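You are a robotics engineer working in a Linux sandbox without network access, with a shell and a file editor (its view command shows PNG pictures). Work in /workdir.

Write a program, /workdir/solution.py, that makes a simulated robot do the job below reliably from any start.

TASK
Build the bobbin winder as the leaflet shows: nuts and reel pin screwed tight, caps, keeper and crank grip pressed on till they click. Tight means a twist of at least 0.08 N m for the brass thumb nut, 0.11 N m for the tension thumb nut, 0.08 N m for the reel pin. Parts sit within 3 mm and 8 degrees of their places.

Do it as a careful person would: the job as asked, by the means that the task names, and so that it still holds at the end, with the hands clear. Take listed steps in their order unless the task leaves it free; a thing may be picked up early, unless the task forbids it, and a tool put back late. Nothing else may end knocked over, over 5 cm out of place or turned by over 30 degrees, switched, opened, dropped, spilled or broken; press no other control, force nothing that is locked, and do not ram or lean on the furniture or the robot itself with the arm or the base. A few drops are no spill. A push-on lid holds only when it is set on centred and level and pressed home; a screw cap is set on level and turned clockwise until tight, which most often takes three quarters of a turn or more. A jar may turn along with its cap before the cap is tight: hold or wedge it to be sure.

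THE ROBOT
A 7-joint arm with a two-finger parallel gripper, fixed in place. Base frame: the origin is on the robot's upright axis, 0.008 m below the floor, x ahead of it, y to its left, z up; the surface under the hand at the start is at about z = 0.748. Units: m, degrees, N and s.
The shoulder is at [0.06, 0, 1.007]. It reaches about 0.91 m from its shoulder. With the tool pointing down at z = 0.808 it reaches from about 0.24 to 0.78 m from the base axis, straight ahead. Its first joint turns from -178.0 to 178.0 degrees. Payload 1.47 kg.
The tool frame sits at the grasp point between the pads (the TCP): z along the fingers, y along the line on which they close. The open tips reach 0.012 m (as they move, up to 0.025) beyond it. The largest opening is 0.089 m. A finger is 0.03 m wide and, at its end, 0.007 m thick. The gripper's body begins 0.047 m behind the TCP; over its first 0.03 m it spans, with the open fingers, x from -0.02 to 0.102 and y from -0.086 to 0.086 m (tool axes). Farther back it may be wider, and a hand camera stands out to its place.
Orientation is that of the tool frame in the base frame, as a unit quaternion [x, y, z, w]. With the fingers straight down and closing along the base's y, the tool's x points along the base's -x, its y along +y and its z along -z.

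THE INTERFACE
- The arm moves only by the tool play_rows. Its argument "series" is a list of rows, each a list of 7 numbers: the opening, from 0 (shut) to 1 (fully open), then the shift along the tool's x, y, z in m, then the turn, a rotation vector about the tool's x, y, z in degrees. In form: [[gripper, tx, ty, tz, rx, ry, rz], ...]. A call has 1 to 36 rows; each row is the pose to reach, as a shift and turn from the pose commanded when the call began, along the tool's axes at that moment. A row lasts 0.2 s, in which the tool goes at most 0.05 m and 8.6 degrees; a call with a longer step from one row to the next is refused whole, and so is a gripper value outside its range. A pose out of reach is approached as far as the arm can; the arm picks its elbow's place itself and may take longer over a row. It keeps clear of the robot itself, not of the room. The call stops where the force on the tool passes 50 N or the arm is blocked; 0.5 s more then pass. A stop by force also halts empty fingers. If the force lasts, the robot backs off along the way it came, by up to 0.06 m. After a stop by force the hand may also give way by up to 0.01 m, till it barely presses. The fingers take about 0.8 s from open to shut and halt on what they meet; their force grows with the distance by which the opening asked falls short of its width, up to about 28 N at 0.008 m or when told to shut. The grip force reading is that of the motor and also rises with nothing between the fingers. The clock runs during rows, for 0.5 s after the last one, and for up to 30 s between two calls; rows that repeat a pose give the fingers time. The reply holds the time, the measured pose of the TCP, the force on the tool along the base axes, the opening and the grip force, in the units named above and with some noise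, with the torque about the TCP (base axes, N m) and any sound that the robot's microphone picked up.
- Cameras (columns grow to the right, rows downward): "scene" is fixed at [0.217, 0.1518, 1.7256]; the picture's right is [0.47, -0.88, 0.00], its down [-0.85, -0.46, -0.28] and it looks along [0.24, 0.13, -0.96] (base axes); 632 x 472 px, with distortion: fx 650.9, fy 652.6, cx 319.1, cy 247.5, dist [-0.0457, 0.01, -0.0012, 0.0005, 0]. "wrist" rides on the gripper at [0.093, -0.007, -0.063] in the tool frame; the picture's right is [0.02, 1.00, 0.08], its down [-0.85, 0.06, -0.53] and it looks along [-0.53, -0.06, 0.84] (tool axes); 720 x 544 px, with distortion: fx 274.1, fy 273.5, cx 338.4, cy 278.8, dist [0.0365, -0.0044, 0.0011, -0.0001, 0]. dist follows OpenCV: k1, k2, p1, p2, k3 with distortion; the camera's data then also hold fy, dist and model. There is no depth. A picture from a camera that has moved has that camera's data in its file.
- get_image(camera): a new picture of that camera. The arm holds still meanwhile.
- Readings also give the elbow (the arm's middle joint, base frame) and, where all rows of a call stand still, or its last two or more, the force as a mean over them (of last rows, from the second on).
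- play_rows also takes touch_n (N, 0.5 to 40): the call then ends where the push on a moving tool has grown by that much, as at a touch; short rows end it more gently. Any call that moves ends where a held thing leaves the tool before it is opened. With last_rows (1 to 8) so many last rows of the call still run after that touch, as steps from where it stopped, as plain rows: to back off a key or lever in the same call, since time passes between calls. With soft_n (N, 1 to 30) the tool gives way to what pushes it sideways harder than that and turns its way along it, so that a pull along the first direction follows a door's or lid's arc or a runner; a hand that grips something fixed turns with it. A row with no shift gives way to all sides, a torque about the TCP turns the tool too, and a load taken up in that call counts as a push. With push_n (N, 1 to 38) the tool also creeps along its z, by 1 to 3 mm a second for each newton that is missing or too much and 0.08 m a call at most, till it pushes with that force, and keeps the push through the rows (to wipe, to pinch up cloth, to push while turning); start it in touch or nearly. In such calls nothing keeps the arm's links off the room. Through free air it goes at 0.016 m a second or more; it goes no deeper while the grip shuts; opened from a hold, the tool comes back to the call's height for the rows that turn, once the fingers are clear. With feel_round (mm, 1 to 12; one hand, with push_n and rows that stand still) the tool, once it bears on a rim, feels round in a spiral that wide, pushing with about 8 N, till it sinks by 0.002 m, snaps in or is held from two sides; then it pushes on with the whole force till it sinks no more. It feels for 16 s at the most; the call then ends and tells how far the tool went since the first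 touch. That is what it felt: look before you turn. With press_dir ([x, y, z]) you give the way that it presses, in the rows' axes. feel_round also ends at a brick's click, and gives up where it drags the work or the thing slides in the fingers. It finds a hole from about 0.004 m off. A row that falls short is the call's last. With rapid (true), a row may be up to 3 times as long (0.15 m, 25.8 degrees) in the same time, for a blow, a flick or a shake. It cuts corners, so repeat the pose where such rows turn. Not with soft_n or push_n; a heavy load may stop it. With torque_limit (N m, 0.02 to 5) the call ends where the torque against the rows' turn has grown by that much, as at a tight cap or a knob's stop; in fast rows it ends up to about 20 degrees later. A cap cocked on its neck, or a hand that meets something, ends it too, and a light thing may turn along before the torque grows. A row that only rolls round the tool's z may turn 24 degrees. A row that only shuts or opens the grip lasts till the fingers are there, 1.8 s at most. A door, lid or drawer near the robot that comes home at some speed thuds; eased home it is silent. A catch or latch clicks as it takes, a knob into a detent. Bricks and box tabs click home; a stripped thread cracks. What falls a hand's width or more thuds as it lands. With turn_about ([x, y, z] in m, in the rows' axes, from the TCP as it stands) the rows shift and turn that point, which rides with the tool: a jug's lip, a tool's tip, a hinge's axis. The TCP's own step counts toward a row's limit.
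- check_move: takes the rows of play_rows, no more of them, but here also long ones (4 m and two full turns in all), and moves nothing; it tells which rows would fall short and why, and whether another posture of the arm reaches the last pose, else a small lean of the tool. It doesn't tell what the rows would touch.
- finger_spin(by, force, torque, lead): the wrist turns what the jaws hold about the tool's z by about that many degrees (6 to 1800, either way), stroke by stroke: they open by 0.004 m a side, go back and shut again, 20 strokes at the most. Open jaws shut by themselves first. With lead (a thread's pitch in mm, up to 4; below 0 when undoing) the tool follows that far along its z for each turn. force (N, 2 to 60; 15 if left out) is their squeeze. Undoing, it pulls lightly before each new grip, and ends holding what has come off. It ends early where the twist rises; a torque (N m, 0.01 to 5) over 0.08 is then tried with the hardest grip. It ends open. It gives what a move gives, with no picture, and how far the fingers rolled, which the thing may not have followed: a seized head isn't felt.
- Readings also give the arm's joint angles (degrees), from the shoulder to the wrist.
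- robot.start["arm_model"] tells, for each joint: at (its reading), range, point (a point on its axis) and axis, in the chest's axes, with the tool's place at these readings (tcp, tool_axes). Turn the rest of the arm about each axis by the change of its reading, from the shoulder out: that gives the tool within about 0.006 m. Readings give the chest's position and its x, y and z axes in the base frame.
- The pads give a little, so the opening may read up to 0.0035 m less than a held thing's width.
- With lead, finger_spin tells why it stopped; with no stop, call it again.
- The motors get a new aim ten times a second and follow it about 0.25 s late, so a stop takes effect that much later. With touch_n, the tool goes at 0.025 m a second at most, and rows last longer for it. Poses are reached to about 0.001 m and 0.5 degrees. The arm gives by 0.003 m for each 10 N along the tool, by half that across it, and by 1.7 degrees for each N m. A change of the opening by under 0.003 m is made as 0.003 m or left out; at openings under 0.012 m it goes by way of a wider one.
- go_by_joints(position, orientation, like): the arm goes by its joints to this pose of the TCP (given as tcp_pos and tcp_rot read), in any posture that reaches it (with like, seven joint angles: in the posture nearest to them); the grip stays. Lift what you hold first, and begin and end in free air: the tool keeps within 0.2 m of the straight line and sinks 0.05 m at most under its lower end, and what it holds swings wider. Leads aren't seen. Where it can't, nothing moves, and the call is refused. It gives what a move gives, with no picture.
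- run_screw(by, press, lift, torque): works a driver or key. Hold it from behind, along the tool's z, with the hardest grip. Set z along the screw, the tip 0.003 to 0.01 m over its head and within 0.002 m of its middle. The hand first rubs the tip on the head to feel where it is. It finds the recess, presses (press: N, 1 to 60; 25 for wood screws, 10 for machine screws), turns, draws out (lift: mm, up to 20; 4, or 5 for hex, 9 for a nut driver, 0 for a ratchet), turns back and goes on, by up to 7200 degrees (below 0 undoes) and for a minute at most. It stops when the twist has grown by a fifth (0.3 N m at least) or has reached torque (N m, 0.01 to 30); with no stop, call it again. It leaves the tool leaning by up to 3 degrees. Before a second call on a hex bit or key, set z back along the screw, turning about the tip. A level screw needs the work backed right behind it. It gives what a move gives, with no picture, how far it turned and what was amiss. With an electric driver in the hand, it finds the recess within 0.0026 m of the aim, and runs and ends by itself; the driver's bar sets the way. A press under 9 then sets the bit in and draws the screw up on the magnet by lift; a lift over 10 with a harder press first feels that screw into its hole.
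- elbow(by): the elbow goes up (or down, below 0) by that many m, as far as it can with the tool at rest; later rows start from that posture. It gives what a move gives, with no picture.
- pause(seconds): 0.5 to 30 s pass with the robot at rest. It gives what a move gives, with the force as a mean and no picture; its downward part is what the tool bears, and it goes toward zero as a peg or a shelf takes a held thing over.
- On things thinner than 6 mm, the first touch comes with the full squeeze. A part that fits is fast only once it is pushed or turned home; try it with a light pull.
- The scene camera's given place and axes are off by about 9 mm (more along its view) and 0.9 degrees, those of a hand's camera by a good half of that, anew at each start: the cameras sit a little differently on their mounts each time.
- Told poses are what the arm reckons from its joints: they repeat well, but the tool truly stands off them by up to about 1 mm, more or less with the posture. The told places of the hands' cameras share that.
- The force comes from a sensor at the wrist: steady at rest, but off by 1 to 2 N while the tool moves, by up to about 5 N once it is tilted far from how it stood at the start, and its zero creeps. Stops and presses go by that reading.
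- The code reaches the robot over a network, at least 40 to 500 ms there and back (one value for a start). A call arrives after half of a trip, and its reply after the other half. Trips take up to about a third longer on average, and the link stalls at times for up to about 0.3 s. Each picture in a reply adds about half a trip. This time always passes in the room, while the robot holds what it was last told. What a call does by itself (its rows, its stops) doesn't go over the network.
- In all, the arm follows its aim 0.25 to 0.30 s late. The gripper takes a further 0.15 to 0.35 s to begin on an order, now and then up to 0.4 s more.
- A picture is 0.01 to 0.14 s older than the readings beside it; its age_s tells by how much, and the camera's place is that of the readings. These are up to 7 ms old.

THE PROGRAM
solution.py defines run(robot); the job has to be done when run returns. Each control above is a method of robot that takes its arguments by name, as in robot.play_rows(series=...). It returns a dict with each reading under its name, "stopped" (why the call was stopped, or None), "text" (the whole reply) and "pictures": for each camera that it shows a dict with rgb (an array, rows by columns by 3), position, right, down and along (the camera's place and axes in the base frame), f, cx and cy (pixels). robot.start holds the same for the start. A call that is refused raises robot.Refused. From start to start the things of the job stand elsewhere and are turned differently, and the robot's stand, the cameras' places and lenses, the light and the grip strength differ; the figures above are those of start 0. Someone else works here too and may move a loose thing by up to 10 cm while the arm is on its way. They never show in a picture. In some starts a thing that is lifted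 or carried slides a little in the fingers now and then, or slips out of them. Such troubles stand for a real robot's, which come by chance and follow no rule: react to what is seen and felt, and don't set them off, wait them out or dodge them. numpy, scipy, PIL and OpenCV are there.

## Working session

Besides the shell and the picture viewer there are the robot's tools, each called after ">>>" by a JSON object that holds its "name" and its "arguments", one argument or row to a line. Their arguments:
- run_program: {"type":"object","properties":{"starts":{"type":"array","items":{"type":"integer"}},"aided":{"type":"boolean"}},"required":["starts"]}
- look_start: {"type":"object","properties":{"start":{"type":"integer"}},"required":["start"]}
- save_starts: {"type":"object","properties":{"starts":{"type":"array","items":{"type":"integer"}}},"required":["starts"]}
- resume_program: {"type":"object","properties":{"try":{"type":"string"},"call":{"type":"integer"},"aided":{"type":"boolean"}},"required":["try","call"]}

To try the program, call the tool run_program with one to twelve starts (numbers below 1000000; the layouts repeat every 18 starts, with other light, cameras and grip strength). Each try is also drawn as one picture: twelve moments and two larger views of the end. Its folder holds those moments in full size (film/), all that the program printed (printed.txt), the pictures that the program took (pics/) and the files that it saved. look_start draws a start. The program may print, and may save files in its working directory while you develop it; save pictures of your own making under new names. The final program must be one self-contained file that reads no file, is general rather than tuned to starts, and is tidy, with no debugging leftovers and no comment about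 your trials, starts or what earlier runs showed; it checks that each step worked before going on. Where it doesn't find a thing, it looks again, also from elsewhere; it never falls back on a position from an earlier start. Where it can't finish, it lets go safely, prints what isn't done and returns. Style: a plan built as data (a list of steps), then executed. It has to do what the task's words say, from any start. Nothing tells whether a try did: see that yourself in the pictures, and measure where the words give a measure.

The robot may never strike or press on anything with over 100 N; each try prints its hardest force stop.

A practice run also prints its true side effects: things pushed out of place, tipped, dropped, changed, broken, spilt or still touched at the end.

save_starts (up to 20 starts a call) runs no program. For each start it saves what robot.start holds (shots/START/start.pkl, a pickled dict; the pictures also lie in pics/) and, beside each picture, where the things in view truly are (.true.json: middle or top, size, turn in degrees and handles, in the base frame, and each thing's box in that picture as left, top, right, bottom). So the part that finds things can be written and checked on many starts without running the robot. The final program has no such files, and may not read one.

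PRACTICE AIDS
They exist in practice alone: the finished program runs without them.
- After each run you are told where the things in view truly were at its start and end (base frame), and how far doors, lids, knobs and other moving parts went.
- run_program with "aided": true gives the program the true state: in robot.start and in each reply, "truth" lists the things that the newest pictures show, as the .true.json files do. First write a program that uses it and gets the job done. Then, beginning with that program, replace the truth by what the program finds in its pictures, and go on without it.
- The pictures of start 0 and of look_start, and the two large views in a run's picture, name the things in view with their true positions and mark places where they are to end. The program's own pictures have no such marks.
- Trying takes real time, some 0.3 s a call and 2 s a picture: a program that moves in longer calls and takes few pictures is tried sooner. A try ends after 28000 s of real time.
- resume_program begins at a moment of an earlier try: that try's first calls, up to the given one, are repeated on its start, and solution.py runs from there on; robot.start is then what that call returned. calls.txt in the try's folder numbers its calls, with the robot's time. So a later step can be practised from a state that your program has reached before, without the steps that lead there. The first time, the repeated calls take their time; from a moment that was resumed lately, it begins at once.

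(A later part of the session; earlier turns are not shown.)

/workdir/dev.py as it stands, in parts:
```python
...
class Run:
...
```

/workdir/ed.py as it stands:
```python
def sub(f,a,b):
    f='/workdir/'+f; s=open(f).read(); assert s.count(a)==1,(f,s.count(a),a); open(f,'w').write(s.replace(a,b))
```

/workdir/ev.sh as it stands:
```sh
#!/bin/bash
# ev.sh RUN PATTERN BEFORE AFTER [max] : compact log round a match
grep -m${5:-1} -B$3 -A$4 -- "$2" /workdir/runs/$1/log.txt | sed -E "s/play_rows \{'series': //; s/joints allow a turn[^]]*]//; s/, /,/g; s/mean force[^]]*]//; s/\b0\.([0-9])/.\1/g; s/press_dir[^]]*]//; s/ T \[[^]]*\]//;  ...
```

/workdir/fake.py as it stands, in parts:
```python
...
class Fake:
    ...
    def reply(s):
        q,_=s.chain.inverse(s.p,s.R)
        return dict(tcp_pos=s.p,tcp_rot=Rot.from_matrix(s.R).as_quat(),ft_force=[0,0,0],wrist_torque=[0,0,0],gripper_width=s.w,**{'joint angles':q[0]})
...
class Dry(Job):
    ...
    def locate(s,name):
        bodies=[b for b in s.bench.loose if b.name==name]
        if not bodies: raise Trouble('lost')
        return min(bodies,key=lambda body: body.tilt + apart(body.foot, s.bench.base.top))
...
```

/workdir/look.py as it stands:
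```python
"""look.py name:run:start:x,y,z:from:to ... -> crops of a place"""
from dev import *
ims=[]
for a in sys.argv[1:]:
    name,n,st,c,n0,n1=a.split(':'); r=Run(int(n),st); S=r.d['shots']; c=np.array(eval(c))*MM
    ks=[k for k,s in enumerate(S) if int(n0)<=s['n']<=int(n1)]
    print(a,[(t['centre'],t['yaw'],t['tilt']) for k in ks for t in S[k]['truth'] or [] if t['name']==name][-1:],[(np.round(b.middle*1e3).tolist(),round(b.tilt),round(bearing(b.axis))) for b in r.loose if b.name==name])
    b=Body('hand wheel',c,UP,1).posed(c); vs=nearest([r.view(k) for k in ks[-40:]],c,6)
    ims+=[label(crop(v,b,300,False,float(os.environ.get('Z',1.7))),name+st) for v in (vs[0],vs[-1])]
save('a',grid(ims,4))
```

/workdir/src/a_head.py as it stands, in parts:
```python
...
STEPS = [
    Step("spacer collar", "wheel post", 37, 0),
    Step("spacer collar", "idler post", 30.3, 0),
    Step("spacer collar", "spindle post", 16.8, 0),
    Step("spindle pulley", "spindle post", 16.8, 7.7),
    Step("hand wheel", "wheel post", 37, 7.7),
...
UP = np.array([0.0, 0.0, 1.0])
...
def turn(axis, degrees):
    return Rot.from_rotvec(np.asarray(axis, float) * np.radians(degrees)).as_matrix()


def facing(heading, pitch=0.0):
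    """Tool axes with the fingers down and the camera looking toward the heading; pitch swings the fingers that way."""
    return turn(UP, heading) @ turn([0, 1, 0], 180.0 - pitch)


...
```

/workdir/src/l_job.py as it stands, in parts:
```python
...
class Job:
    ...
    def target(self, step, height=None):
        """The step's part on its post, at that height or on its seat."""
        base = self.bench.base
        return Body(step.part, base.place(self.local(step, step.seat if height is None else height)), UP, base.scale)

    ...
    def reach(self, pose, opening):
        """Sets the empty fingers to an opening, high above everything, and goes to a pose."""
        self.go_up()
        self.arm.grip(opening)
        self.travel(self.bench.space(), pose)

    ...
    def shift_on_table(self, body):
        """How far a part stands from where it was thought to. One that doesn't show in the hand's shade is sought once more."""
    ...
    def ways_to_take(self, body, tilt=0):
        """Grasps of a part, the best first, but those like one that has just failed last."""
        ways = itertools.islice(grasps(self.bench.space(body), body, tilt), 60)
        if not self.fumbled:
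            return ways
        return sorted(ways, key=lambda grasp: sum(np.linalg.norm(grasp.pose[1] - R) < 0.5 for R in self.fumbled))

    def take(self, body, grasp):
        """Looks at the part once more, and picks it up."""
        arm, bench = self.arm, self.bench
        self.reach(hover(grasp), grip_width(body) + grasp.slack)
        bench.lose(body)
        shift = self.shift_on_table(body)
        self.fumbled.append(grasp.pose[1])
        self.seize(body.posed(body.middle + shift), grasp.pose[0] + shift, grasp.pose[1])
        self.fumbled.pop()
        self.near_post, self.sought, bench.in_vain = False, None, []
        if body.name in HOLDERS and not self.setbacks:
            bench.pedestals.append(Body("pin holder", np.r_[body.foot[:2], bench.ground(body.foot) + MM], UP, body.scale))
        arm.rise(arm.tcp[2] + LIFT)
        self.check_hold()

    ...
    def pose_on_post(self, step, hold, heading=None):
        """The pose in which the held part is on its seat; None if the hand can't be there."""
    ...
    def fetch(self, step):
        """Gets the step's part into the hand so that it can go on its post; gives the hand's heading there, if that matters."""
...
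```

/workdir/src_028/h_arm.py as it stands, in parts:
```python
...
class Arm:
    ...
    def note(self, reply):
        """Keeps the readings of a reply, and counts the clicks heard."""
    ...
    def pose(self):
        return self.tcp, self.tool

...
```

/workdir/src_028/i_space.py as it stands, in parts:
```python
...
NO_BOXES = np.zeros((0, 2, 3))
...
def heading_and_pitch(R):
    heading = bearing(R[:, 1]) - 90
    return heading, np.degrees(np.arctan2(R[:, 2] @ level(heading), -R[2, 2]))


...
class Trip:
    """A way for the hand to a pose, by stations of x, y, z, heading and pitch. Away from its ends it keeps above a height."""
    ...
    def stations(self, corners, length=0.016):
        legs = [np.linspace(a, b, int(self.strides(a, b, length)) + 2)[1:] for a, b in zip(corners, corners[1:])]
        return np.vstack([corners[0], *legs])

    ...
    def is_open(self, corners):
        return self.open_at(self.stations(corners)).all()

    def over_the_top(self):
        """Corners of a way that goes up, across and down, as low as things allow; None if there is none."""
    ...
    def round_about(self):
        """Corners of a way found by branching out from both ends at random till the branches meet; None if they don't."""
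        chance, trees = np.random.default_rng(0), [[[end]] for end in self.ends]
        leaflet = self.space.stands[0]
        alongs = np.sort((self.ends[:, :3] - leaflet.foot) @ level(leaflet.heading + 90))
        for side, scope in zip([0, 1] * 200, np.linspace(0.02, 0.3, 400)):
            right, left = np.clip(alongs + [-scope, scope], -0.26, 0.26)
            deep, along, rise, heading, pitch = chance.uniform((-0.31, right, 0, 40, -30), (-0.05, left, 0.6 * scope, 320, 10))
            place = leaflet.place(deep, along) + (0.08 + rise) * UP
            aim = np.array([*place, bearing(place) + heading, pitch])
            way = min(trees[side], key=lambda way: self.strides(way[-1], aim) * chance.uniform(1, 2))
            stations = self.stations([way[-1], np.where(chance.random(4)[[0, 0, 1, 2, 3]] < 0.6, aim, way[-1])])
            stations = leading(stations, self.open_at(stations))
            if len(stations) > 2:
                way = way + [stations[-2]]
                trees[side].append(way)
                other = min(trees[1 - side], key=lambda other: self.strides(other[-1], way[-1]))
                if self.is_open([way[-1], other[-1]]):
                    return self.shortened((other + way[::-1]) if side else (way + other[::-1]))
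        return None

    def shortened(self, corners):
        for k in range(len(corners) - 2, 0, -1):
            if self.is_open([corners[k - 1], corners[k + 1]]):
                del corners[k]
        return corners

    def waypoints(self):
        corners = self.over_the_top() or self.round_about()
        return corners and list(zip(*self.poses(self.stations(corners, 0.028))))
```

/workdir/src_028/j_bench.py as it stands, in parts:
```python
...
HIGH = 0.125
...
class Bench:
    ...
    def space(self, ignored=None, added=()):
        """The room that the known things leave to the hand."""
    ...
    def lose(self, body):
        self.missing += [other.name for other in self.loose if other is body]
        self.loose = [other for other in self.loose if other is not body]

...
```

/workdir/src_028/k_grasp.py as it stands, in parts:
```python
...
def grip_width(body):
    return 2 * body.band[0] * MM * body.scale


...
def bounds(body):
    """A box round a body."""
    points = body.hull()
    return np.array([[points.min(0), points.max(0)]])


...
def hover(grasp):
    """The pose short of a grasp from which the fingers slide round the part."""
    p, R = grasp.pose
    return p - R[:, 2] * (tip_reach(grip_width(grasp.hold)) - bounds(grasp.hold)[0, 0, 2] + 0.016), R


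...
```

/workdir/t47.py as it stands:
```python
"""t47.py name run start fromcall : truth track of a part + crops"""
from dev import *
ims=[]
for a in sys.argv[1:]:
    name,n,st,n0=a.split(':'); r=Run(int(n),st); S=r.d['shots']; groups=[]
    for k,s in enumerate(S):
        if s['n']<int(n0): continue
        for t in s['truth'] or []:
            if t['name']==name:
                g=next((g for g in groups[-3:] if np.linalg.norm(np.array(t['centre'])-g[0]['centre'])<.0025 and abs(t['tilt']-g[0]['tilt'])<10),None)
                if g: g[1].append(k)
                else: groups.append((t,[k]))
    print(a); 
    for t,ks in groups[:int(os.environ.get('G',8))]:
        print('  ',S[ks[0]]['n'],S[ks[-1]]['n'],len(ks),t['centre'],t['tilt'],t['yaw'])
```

```bash
cd /workdir && cat src/j_bench.py
```

```text
# ---- Keeping track of the table ----

ROUGH_TABLE = 0.748
# A height of the TCP over the table at which the fingers pass over every part.
HIGH = 0.125
# The score from which a sighting needs no second look.
SURE = 0.4
NUDGES = lattice(np.arange(-2, 2.1), np.arange(-2, 2.1), [0])
# Places to take pictures of, behind and left of the middle of the leaflet's lower edge.
SURVEY = [(-0.30, -0.24), (-0.17, -0.24), (-0.05, -0.24), (0.06, -0.28), (-0.05, -0.08), (-0.17, -0.08), (-0.30, -0.08),
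          (-0.30, 0.08), (-0.17, 0.08), (-0.05, 0.08), (0.06, 0.26), (-0.05, 0.24), (-0.17, 0.24), (-0.30, 0.24)]
# The tilts at which parts come to rest, besides upright.
TILTS = {"crank grip": (90, 180), "idler cap": (45, 90, 180), "bobbin keeper": (45, 90, 180), "reel cap": (25, 90, 180),
         "hand wheel": (7, 15, 162), "idler wheel": (15, 90, 165, 180), "spindle pulley": (25, 90, 110),
         "reel pin": (90, 95, 101), "tension disc": (20, 40), "felt washer": (20, 40), "thread reel": (15, 90)}
# Views of the base for calibrating the camera: heading against the base's bearing, pitch, outward shift and height.
CALIBRATION_VIEWS = [(-20, 0, -0.04, 0.22), (-75, 0, -0.03, 0.16), (-170, 0, -0.08, 0.17), (75, 0, -0.03, 0.16),
                     (20, 25, -0.04, 0.15), (20, -20, -0.03, 0.18)]


class Bench:
    """What is known of the table and the things on it, and the ways of finding out more."""

    def __init__(self, arm):
        self.arm, self.mount, self.white = arm, np.zeros(6), np.full(3, 160.0)
        self.base, self.stands, self.boards, self.pedestals = None, [], [], []
        self.loose, self.missing, self.built, self.views, self.in_vain = [], [], [], [], []

    def look(self):
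        view = self.arm.picture(self.mount)
        view.white, view.screens = self.white, self.stands
        return view

    def assembly(self, base=None):
        """The posts, and the parts built onto them so far."""
        base = base or self.base
        return [Body(name, base.place(local), UP, base.scale) for name, local in [*POSTS.items(), *self.built]]

    def ground(self, points, margin=MM):
        """The height of the table, a board or the plate under these points."""
        rise = PLATE[2] * (self.base.beyond(points) < margin)
        for board in self.boards:
            rise = np.maximum(rise, BOARD * (board.beyond(points) < margin))
        return self.base.table + rise * MM * self.base.scale

    def space(self, ignored=None, added=()):
        """The room that the known things leave to the hand."""
        points = [self.base.place(lattice(np.linspace(-110, 110, 38), np.linspace(-42, 42, 15), [-4]) / MM)]
        for body in [*self.assembly(), *self.loose, *self.pedestals, *added]:
            if body is not ignored:
                points.append(body.hull())
        for wheel in (body for body in self.loose if body.name == "hand wheel" and body is not ignored):
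            points.append([wheel.at(26) + 0.8 * wheel.radius * level(angle) for angle in range(0, 360, 10)])
        return Space(self.arm, self.stands, self.base.table, self.ground, np.vstack(points))

    def find_base(self):
        """Looks round for the winder's base, calibrates the camera on it, and finds the leaflet behind it."""
        for toward in (0, 40, -40, 20, -20):
            self.arm.swing_to(0.38 * level(toward) + 1.05 * UP, toward - 20)
            views = [self.look()]
            middle = 0.5 * level(toward) + (ROUGH_TABLE + 0.01) * UP
            base = spot_base(views[0], middle, (0.45, 0.55), range(0, 180, 3), (0.92, 1, 1.08))
            if base is None:
                continue
            for heading, pitch, outward, height in CALIBRATION_VIEWS:
                ahead = bearing(base.top)
                self.arm.swing_to(np.r_[base.top[:2], ROUGH_TABLE + height] + outward * level(ahead), ahead + heading, pitch)
                views.append(self.look())
            base, mount, agreeing = calibrate(views, base)
            leaflet = find_leaflet(views, base) if (agreeing > 50).sum() >= 5 else None
            if leaflet:
                break
        else:
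            raise Trouble("the winder's base and its leaflet were not found")
        self.mount, self.white = mount, paper_colour(views, leaflet)
        self.stands += [leaflet] + find_neighbours(views, leaflet)
        for view in views:
            view.white = self.white
        self.base = self.right_way_round(views[1:], base)

    def right_way_round(self, views, base):
        """The base, turned end for end if its posts fit the pictures better so."""
        return max(base, base._replace(yaw=base.yaw + 180),
                   key=lambda way: sum(agreement(views, body)[0] for body in self.assembly(way)))

    def feel_plate(self):
        """Touches the plate, and sets the heights that the camera gives by it."""
        self.arm.grip(0.012)
        space, spot = self.space(), self.base.place(BARE_PLATE[0])
        poses = [(spot + (tip_reach(self.arm.width) + 0.010) * UP, facing(heading)) for heading in range(0, 360, 10)]
        pose = space.pick_of(poses, finger_boxes(self.arm.width), least=0.005)
        if pose:
            self.arm.follow(space.route(pose, space.table + HIGH))
            self.arm.creep(pose[0] - 0.018 * UP, pose[1], 3, MM)
            error = self.arm.tcp[2] - tip_reach(self.arm.width) - spot[2]
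            if self.arm.stopped and abs(error) < 0.004:
                self.mount[2] -= error
                self.base = self.base._replace(top=self.base.top + error * UP)
                self.stands[:] = [stand._replace(foot=stand.foot + error * UP) for stand in self.stands]

    def view_of(self, target, distance, heading=None, slant=18):
        """Takes a picture of a place, if the hand can get there; as far as may be, toward that heading and at that slant."""
        space, now = self.space(), heading_and_pitch(self.arm.tool)[0]
        options = np.array(list(itertools.product(range(0, 360, 15), (0, -20, -40, 20), (6, 18, 33), (0, 0.03, 0.06, 0.12))))
        toward, pitch, angle, further = options.T
        R = np.array([facing(*angles) for angles in options[:, :2]])
        sight = np.column_stack([-np.tan(np.radians(angle)), 0 * angle, 1 + 0 * angle]) * (distance + further[:, None])
        p = target - (R @ (sight + self.arm.camera)[..., None])[..., 0]
        q, fine = space.postures(p, R)
        fine &= p[:, 2] > space.table + (0.045 if self.boards else HIGH - 0.012)
        costs = (np.abs(wrap(toward - now)) / 200 if heading is None else np.abs(wrap(toward - heading)) / 25)
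        costs += space.awkwardness(q, 1.0) + np.abs(pitch) / 15 + np.abs(angle + pitch - slant) / 30 + further / 0.04
        fingers = finger_boxes(self.arm.width)
        fingers[:3, 0, 1] *= -1  # Nothing may stand between the fingers either.
        order = np.flatnonzero(fine)[np.argsort(costs[fine])]
        roomy = (k for k in order if space.clearance(p[[k]], R[[k]], fingers)[0] > 0.014)
        for k in itertools.islice(roomy, 3):
            way = space.route((p[k], R[k]), space.table + HIGH - 0.012)
            if way:
                return [self.look()] if self.arm.play(self.arm.through(way)) else []
        return []

    def views_round(self, target, distance, headings):
        return [view for heading in headings for view in self.view_of(target, distance, heading, 33)]

    def survey(self):
        """Pictures of the whole table, from above the tallest of the parts."""
        return [view for deep, along in SURVEY for view in self.view_of(self.stands[0].place(deep, along), 0.18)]

    def follow_base(self, views):
        """Takes up small shifts of the base; tells whether it is still about where it was."""
        screened = [view.past(self.assembly()) for view in views]
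        base, _, agreeing = fit_base(screened, self.base, 3, (6, 3, 2))
        if sum(trace_gold_line(view, base, 2)[0][SHORT_SIDES].sum() for view in screened) < 12:
            base = self.slid_lengthwise(views, base)
        if agreeing.max(initial=0) < 30 or apart(base.top, self.base.top) > 0.006:
            return False
        self.base = base
        return True

    def slid_lengthwise(self, views, base):
        """The base, slid along itself till what stands on it fits the pictures; for when they don't show its ends."""
        shifts, bodies = np.outer(np.arange(-8, 8.1, 0.25) * MM, level(base.yaw)), self.assembly(base)
        scores = -np.linalg.norm(shifts, axis=1)
        for view, body in itertools.product(views, bodies):
            points, tangents = body.edges(view.eye)
            seen = view.past([other for other in bodies if other is not body]).sees(points)
            if seen.sum() >= 8:
                scores += seen.sum() * edge_agreement(view, points[seen], tangents[seen], shifts)
        return base._replace(top=base.top + shifts[scores.argmax()])

    def find_base_again(self):
        """Looks from high up for a base that has been moved."""
        for distance, half_size in ((0.20, 0.25), (0.30, 0.35)):
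            for view in self.view_of(self.base.top, distance, self.base.yaw + 90) or self.view_of(self.base.top, distance):
                yaws = self.base.yaw + np.arange(-90, 90, 3)
                base = spot_base(view, self.base.top, (half_size,) * 2, yaws, [self.base.scale])
                if base:
                    base = fit_base([view], base._replace(top=np.r_[base.top[:2], self.base.top[2]]), 3)[0]
                    self.base = self.right_way_round([view], base)
                    return
        raise Trouble("the base was not found again")

    def unclaimed(self, points):
        """Whether nothing that is known stands at these points."""
        return np.all([stand.distance(points) > 2 * MM for stand in self.stands]
                      + [apart(points, body.middle) > body.radius + MM for body in self.assembly() + self.loose], 0)

    def plan(self, middle, half_sizes):
        on_table = np.r_[middle[:2], self.base.table]
        return Plan(self.views, on_table, self.stands[0].heading, half_sizes, self.unclaimed, self.ground)

    def sightings(self, plan, names, count):
        """Places where these parts may be. One that seems to stand may lie there; any other is sought in all poses."""
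        scale = self.base.scale
        sightings = [sighting for name in set(names) for sighting in spot_upright(plan, name, scale, count)]
        standing = [body for _, body in share_out(sightings, names, SURE)
                    if "wood" not in body.shape.finishes and not self.on_an_edge(body)]
        for body in standing:
            lying = spot_fallen(plan, body.name, scale, [np.r_[body.middle[:2], self.base.table]], [90])
            sightings += [Sighting(0.87 * score, other) for score, other in lying if 70 < other.tilt < 110]
        for name in set(names) - {"pin holder"}:
            if names.count(name) > sum(body.name == name for body in standing):
                radius, _, finish = OUTLINES[name][1]
                heights = scale * (min(radius, 15) + np.array([-3, 0, BOARD, PLATE[2]]))
                for pattern in (plan.discs, partial(plan.rods, scale * RODS[name]) if name in RODS else plan.blots):
                    places = [place for place in plan.peaks(pattern, scale * radius, heights, finish)
                              if all(apart(place, body.middle) > body.radius + 2 * MM for body in standing)]
                    sightings += spot_fallen(plan, name, scale, places[:(count + 1) // 2], TILTS.get(name, (20, 45, 90)))
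        return [Sighting(score * (0.3 + 1.2 * plan.relief(body) if body.name == "crank grip" else 1), body)
                for score, body in sightings
                if score > SURE or sum(apart(body.middle, place) < 0.012 for place in self.in_vain) < 2]

    def on_an_edge(self, body):
        return any(-3 * MM < raised.beyond(body.middle) < body.radius + MM for raised in [self.base, *self.boards])

    def take_stock(self, plan):
        """Finds the missing parts in a plan, with a closer look wherever there is doubt."""
        sightings, visited = self.sightings(plan, self.missing, 14 if len(self.missing) > 3 else 6), []
        for _ in range(14):
            found = share_out(sightings, self.missing)
            weakest = {name: min([s.score for s in found if s.body.name == name], default=0) for name in self.missing}
            rivals = [s for s in sightings if s.score > max(0.7 * weakest[s.body.name], 0.1)
                      and all(apart(s.body.middle, body.middle) > body.radius + 0.012 for _, body in found)]
            doubts = [s for s in found if s.score < SURE or s.body.tilt > 0 or self.on_an_edge(s.body)
                      or len(best_views(self.views, s.body.middle)) < 2]
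            doubts = [body for _, body in doubts + sorted(rivals, key=lambda s: -s.score)
                      if body.name != "pin holder" and all(apart(body.middle, place) > 0.015 for place in visited)]
            if not doubts:
                break
            place, way = doubts[0].middle, bearing(doubts[0].axis) if doubts[0].tilt > 60 else self.stands[0].heading + 90
            self.loose, known = self.loose + [body for _, body in found], self.loose
            try:
                self.views += self.views_round(place, 0.11, (way, way + 180))
            finally:
                self.loose = known
            visited.append(place)
            names = {body.name for _, body in sightings if apart(body.middle, place) < 0.015}
            names |= {name for name, score in weakest.items() if score < SURE}
            sightings = [s for s in sightings if apart(s.body.middle, place) >= 0.015] + [
                s for name in names for s in self.sightings(self.plan(place, (0.05, 0.05)), [name], 3)
                if apart(s.body.middle, place) < 0.015]
        for _, body in share_out(sightings, self.missing, 0.2):
            self.missing.remove(body.name)
            self.loose.append(self.at_rest(body))
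        self.missing = [name for name in self.missing if name != "pin holder"]

    def at_rest(self, body):
        """Tidies a sighting: which way up the part is, and just what it stands on."""
        if body.name in EITHER_WAY_UP and body.tilt > 90:
            body = body.flipped()
        if body.name in CAPS:
            body = hole_end_first(self.views, body)
        if body.radius * np.radians(body.tilt) > 1.2 * MM:
            return body._replace(by_shaft=body.name == "reel pin")
        levels = self.base.table + MM * body.scale * np.array((0, BOARD, *HOLDERS.get(body.name, ())))
        if self.base.beyond(body.middle) < 0:
            levels = self.base.top[2:]
        foot = np.r_[body.middle[:2], levels[np.abs(levels - body.foot[2]).argmin()]]
        return fit_body(best_views(self.views, foot), body._replace(foot=foot, axis=UP), np.eye(3)[:2] * MM)

    def lose(self, body):
        self.missing += [other.name for other in self.loose if other is body]
        self.loose = [other for other in self.loose if other is not body]

    def search(self, near=None):
        """Takes new pictures, round a place or of the whole table, and sets right what is known of the loose parts."""
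        if near is None:
            self.views, plan_area = self.survey(), (self.stands[0].place(-0.11, 0), (0.27, 0.40))
        else:
            near = np.r_[near[:2], self.base.table]
            places = [near + 0.06 * level(self.stands[0].heading + angle) for angle in (45, 135, 225, 315)]
            self.views, plan_area = [view for place in places for view in self.view_of(place, 0.18)], (near, (0.15, 0.15))
        self.follow_base(self.views)
        for body in list(self.loose):
            views = best_views(self.views, body.middle)
            if len(views) > 1 and body.name != "pin holder" and slide(views, body, NUDGES).score < 0.12:
                self.lose(body)
        plan = self.plan(*plan_area)
        self.boards = self.boards or find_boards(plan)
        self.take_stock(plan)

    def crank_heading(self, views, wheel, name="crank pin"):
        """The way from the wheel's middle to its crank pin, or to the grip on it."""
        throws = CRANK_THROW * MM * wheel.scale * np.array([level(angle) for angle in range(0, 360, 2)]).reshape(-1, 9, 3)
        score, pin = max((slide(views, Body(name, wheel.at(10) + arc[4], UP, wheel.scale), arc - arc[4]) for arc in throws),
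                         key=lambda sighting: sighting.score)
        if score < 0.07:
            raise Trouble(f"the {name} was not seen")
        way = bearing(pin.foot - wheel.foot)
        return bearing(fit_body(views, pin, [level(way + 90) * MM]).foot - wheel.foot)

    def free_spots(self, near, radius, pale):
        """Flat, open places on and between the boards, the handiest first. A pale part shows best on the winder's plate."""
        ends, ahead = [board.middle for board in self.boards], level(self.stands[0].heading)
        spots = (np.linspace(*ends, 30)[:, None] + np.outer(np.linspace(-0.11, 0.11, 15), ahead)).reshape(-1, 3)
        room = np.min([self.base.beyond(spots), self.stands[0].distance(spots) - 0.02]
                      + [np.abs(board.beyond(spots)) + 0.004 for board in self.boards]
                      + [apart(spots, body.middle) - body.radius for body in self.loose + self.pedestals], 0) - radius
        spots[:, 2] = self.ground(spots)
        order = np.argsort(apart(spots, near) + 0.5 * np.abs(apart(spots, 0) - 0.5) + 0.3 * ramp(room, 0.04, 0.01))
        on_plate = [spot for spot in self.base.place(BARE_PLATE)
                    if pale and all(apart(spot, body.middle) > body.radius + 0.025 for body in self.loose)]
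        spots = spots[order][room[order] > 0.015][:160]
        return on_plate + list(spots[::1 + len(spots) // 40])
```

```bash
cd /workdir && cat > t58.py <<'E'
from fake import *
d=Run(28,3016).d; w=d['states'][10]; j=Dry(w); b=j.bench
r=j.arm.robot; r.p=np.array([.4175,-.1503,.8736]); r.R=facing(83); r.w=.022; j.arm.note(r.reply()); j.arm.opening=.022
body=j.locate('bobbin keeper'); L=b.stands[0]; print(body.middle,(body.middle-L.foot)@turn(UP,L.heading),L.heading,[((s.foot-L.foot)@turn(UP,L.heading),s.heading,s[2:]) for s in b.stands])
for k,g in enumerate(j.ways_to_take(body)):
    sp=b.space(); t=time.time(); T=Trip(sp,hover(g),sp.table+HIGH,NO_BOXES)
    print(k,np.round(heading_and_pitch(g.pose[1])),g.hold.foot*1e3,T.room_at_ends*1e3,bool(T.over_the_top()),bool(T.waypoints()),'%.1fs'%(time.time()-t),bool(j.pose_on_post(STEPS[10],g.hold)))
    if k>10: break
E
python3 t58.py; python3 look.py "bobbin keeper:028:3016:656,-406,755:398:407"; Z=5 python3 look.py "bobbin keeper:028:3016:656,-406,755:398:407" >/dev/null
```

```text
[ 0.66 -0.41  0.76] [ 0.08 -0.27  0.01] -1.3572142219965748 [(array([0., 0., 0.]), np.float64(-1.3572142219965748), (np.float64(0.20400000000000018),)), (array([ 0.  , -0.63,  0.  ]), np.float64(-1.3572142219965748), (0.25,))]
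0 [0. 0.] [-12.     0.    27.38] [149.18   8.39] False False 4.5s True
1 [10.  0.] [-9.    0.   27.38] [149.18   3.06] False True 3.8s True
2 [10.  0.] [-12.    -0.    27.38] [149.18   4.12] False False 4.0s True
3 [40. 10.] [ 1.15 -0.   29.52] [149.18   9.01] False True 1.4s True
4 [ 0. 10.] [10.15  0.   27.52] [149.18   8.4 ] False False 4.4s True
5 [ 0. 10.] [ 6.15  0.   28.52] [149.18   8.5 ] False False 4.3s True
6 [ 0. 10.] [ 1.15  0.   29.52] [149.18   8.61] False False 4.3s True
7 [40. 10.] [-3.85 -0.   30.52] [149.18  12.11] False True 1.7s True
8 [30. 10.] [-3.85  0.   30.52] [149.18   8.75] False True 1.7s True
9 [10. 10.] [ 1.15 -0.   29.52] [149.18   5.97] False False 4.4s True
10 [40. 10.] [-7.85  0.   30.52] [149.18  11.17] False True 0.5s True
11 [30. 10.] [-7.85 -0.   30.52] [149.18  10.8 ] True True 0.1s True
bobbin keeper:028:3016:656,-406,755:398:407 [] [([655.0, -407.0, 755.0], 0, 0)]
```

View /workdir/v/a.png

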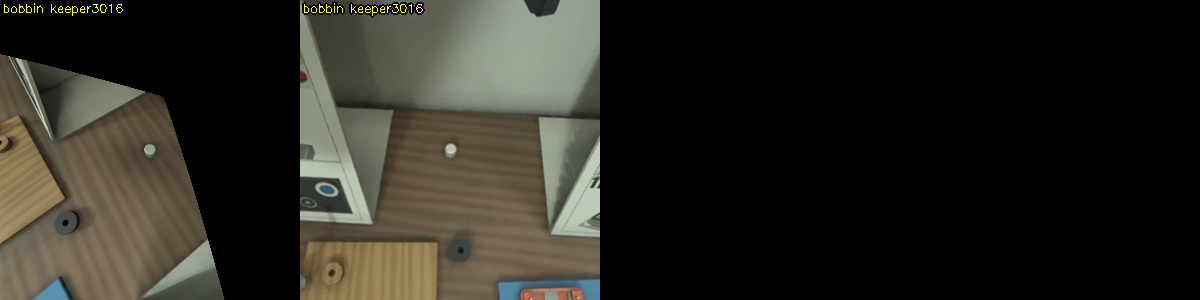

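```bash
cd /workdir && python3 - <<'E'
from ed import sub
sub('src/l_job.py','''        self.reach(hover(grasp), grip_width(body) + grasp.slack)
        bench.lose(body)
        shift = self.shift_on_table(body)
        self.fumbled.append(grasp.pose[1])
''','''        self.fumbled.append(grasp.pose[1])
        self.reach(hover(grasp), grip_width(body) + grasp.slack)
        bench.lose(body)
        shift = self.shift_on_table(body)
''')
sub('src/i_space.py','''np.clip(alongs + [-scope, scope], -0.26, 0.26)''','''np.clip(alongs + [-scope, scope], min(alongs[0] - 0.03, -0.26), max(alongs[1] + 0.03, 0.26))''')
E
python3 t58.py | cut -c1-90; python3 t47.py "reel cap:028:3023:0"; ./ev.sh 028_start3023 "STEP reel cap" 0 32 | cut -c1-150
```

```text
[ 0.66 -0.41  0.76] [ 0.08 -0.27  0.01] -1.3572142219965748 [(array([0., 0., 0.]), np.floa
0 [0. 0.] [-12.     0.    27.38] [149.18   8.39] False True 1.1s True
1 [10.  0.] [-9.    0.   27.38] [149.18   3.06] False True 1.6s True
2 [10.  0.] [-12.    -0.    27.38] [149.18   4.12] False True 0.5s True
3 [40. 10.] [ 1.15 -0.   29.52] [149.18   9.01] False True 0.5s True
4 [ 0. 10.] [10.15  0.   27.52] [149.18   8.4 ] False True 2.2s True
5 [ 0. 10.] [ 6.15  0.   28.52] [149.18   8.5 ] False True 2.0s True
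6 [ 0. 10.] [ 1.15  0.   29.52] [149.18   8.61] False True 2.4s True
7 [40. 10.] [-3.85 -0.   30.52] [149.18  12.11] False True 1.0s True
8 [30. 10.] [-3.85  0.   30.52] [149.18   8.75] False True 1.0s True
9 [10. 10.] [ 1.15 -0.   29.52] [149.18   5.97] False True 0.9s True
10 [40. 10.] [-7.85  0.   30.52] [149.18  11.17] False True 0.3s True
11 [30. 10.] [-7.85 -0.   30.52] [149.18  10.8 ] True True 0.1s True
reel cap:028:3023:0
# STEP reel cap
# take reel cap 0 [] hold [-17.06 -0. 25.27] [-160. -50.]
933 t2051 2} [.4164,-.3224,.8737] h88 p-0 F [-1.1,-1.4,.2] w .03 .1 J-33,8,-8 
934 t2058 28} [.5641,-.5436,.791] h-160 p-50 F [-.7,-1.3,.3] w .03 .0 J-66,66,14 
935 PIC 201
# seen [-.78 -.07]
936 t2060 7,touch_n: 5} [.578,-.5394,.7796] h-160 p-50 F [-.6,-1.3,1.2] w .03 .1 J-65,68,15 
937 t2062 6,touch_n: 5} [.5846,-.5362,.7713] h-160 p-50 F [-1.0,-1.6,1.3] w .03 .1 J-64,70,15 
938 t2064 2} [.5845,-.5364,.7715] h-160 p-50 F [-1.2,-1.4,.9] w .02 27.7 J-64,70,14 
939 t2065 3} [.5848,-.5355,.7954] h-160 p-50 F [-.8,-1.4,.2] w .02 28.3 J-64,67,14 
940 t2073 29} [.2292,-.3679,.8499] h-124 p-31 F [-1.5,-1.6,.7] w .0 22.3 J-87,13,10 stopped in row 21: the held thing left the tool; 
# TROUBLE the arm stopped short (stopped in row 21: the held thing left the tool; 
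941 t2074 2} [.2292,-.367,.868] h-124 p-31 F [-1.3,-1.2,.3] w .0 22.0 J-87,11,10 heard: thud,thud
942 t2076 2} [.2292,-.3672,.8678] h-124 p-31 F [-1.2,-1.6,.3] w .0888 .0 J-87,11,10 
943 t2079 8} [.2549,-.3523,.8644] h-135 p0 F [-.9,-1.8,1.0] w .0888 .2 J-78,-4,17 
944 PIC 202
945 t2081 7} [.1653,-.3362,.8648] h-150 p-0 F [-1.2,-1.5,.4] w .0888 .1 J-82,-13,9 
946 PIC 203
947 t2084 7} [.1558,-.4215,.8646] h-150 p0 F [-1.4,-1.5,.6] w .0888 .1 J-83,1,6 
948 PIC 204
949 t2086 7} [.241,-.4294,.8652] h-150 p-0 F [-1.1,-1.5,.6] w .0888 .1 J-77,7,9 
950 PIC 205
951 t2088 1} [.2406,-.4294,.8677] h-150 p-0 F [-1.4,-1.4,.8] w .0888 .1 J-77,6,9 
952 t2089 2} [.2405,-.4293,.8674] h-150 p-0 F [-1.3,-1.4,.7] w .0888 .0 J-77,6,9 
953 t2091 6} [.1815,-.4843,.8648] h-150 p-0 F [-1.4,-1.3,1.2] w .0888 .1 J-86,12,10 
954 PIC 206
955 t2094 8} [.3109,-.4976,.8642] h-150 p0 F [-1.5,-1.2,.4] w .0888 .1 J-74,23,12 
956 PIC 207
957 t2097 8} [.43,-.5109,.8643] h-150 p0 F [-1.0,-1.0,1.0] w .0888 .0 J-65,37,14 
958 PIC 208
959 t2101 14} [.4914,-.5475,.8652] h-180 p0 F [-1.8,-1.4,.8] w .0888 .0 J-55,55,7 
960 PIC 209
961 t2109 33} [.4477,-.3524,.8651] h-150 p-0 F [-1.0,-1.6,.4] w .0888 .2 J-47,16,5 
```

```bash
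cd /workdir && ls runs/028_start3023 runs/028_start3023/film | tr '\n' ' '; cat > t59.py <<'E'
from fake import *
d=Run(28,3023).d; w=d['states'][18]; j=Dry(w); b=j.bench
r=j.arm.robot; r.p=np.array([.4164,-.3224,.8737]); r.R=facing(88); r.w=.03; j.arm.note(r.reply()); j.arm.opening=.03
L=b.stands[0]; loc=lambda p:(p-L.foot)@turn(UP,L.heading)
step=STEPS[18]; body=j.locate(step.part); print(loc(body.middle),L.heading,loc(np.zeros(3)))
j.fetch(step); pose=j.pose_on_post(step,j.hold); R=pose[1]; goal=(j.target(step,step.entry+14).foot-R@j.hold.foot,R)
T=Trip(b.space(),goal,0,bounds(j.hold)); t=time.time(); C=T.over_the_top() or T.round_about(); print(time.time()-t)
for c in C: print(np.round(loc(c[:3])*1e3),c[3:])
E
python3 t59.py
```

```text
runs/028_start3023: calls.txt film film.png log.txt pics printed.txt shots.pkl solution.py  runs/028_start3023/film: 00_0s.png 01_79s.png 02_194s.png 03_389s.png 04_603s.png 05_1033s.png 06_1274s.png 07_1745s.png 08_2152s.png 09_2937s.png 10_3433s.png 11_4009s.png [ 0.09 -0.26  0.01] -6.304409788038804 [-0.56  0.2  -0.74]
1.5125818252563477
[  83. -266.   54.] [200. -50.]
[  19. -274.   82.] [152.83 -50.  ]
[-281. -118.  109.] [221.26  -7.46]
[-108.  -82.  137.] [267.69 -50.  ]
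```

View /workdir/runs/028_start3023/film/07_1745s.png

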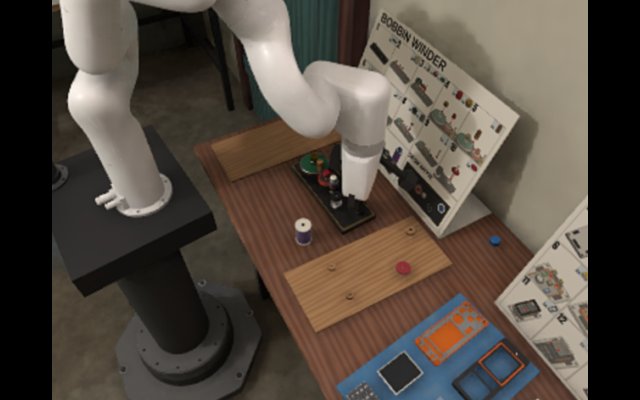

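```bash
cd /workdir && python3 - <<'E'
from ed import sub
sub('src/i_space.py','''        for k in range(len(corners) - 2, 0, -1):
            if self.is_open([corners[k - 1], corners[k + 1]]):
                del corners[k]
        return corners
''','''        """The way with its corners cut, working back from one end and then from the other."""
        for _ in range(4):
            before, corners = list(self.stations(corners, 0.04)[:-1]), [corners[-1]]
            while before:
                k = next((k for k, station in enumerate(before) if self.is_open([station, corners[-1]])), -1)
                before, corners = before[:k], corners + [before[k]]
        return corners
''')
E
python3 t59.py; ./ev.sh 028_start3020 "STEP crank grip" 0 400 400| grep '^#' | cut -c1-130 | head -40; python3 t47.py "crank grip:028:3020:0"
```

```text
[ 0.09 -0.26  0.01] -6.304409788038804 [-0.56  0.2  -0.74]
1.8923513889312744
[  83. -266.   54.] [200. -50.]
[  19. -274.   82.] [152.83 -50.  ]
[-108.  -82.  137.] [267.69 -50.  ]
# STEP crank grip
# crank .3
# take crank grip 0 [] hold [-14.32 0. 29.74] [57. 20.]
# seen [-1.09 -1.71]
# TROUBLE the crank grip was not found
# crank .7
# TROUBLE the crank grip was not found
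# crank .6
# TROUBLE the crank grip was not found
# crank .4
# TROUBLE the crank grip was not found
# crank .4
crank grip:028:3020:0
   2 307 60 [0.352, -0.112, 0.739] 90 55.0
   321 866 243 [0.467, -0.228, 0.76] 0 -101.0
   873 873 1 [0.438, -0.127, 0.81] 0 -7.0
   890 1197 34 [0.439, -0.127, 0.779] 0 -8.0
```

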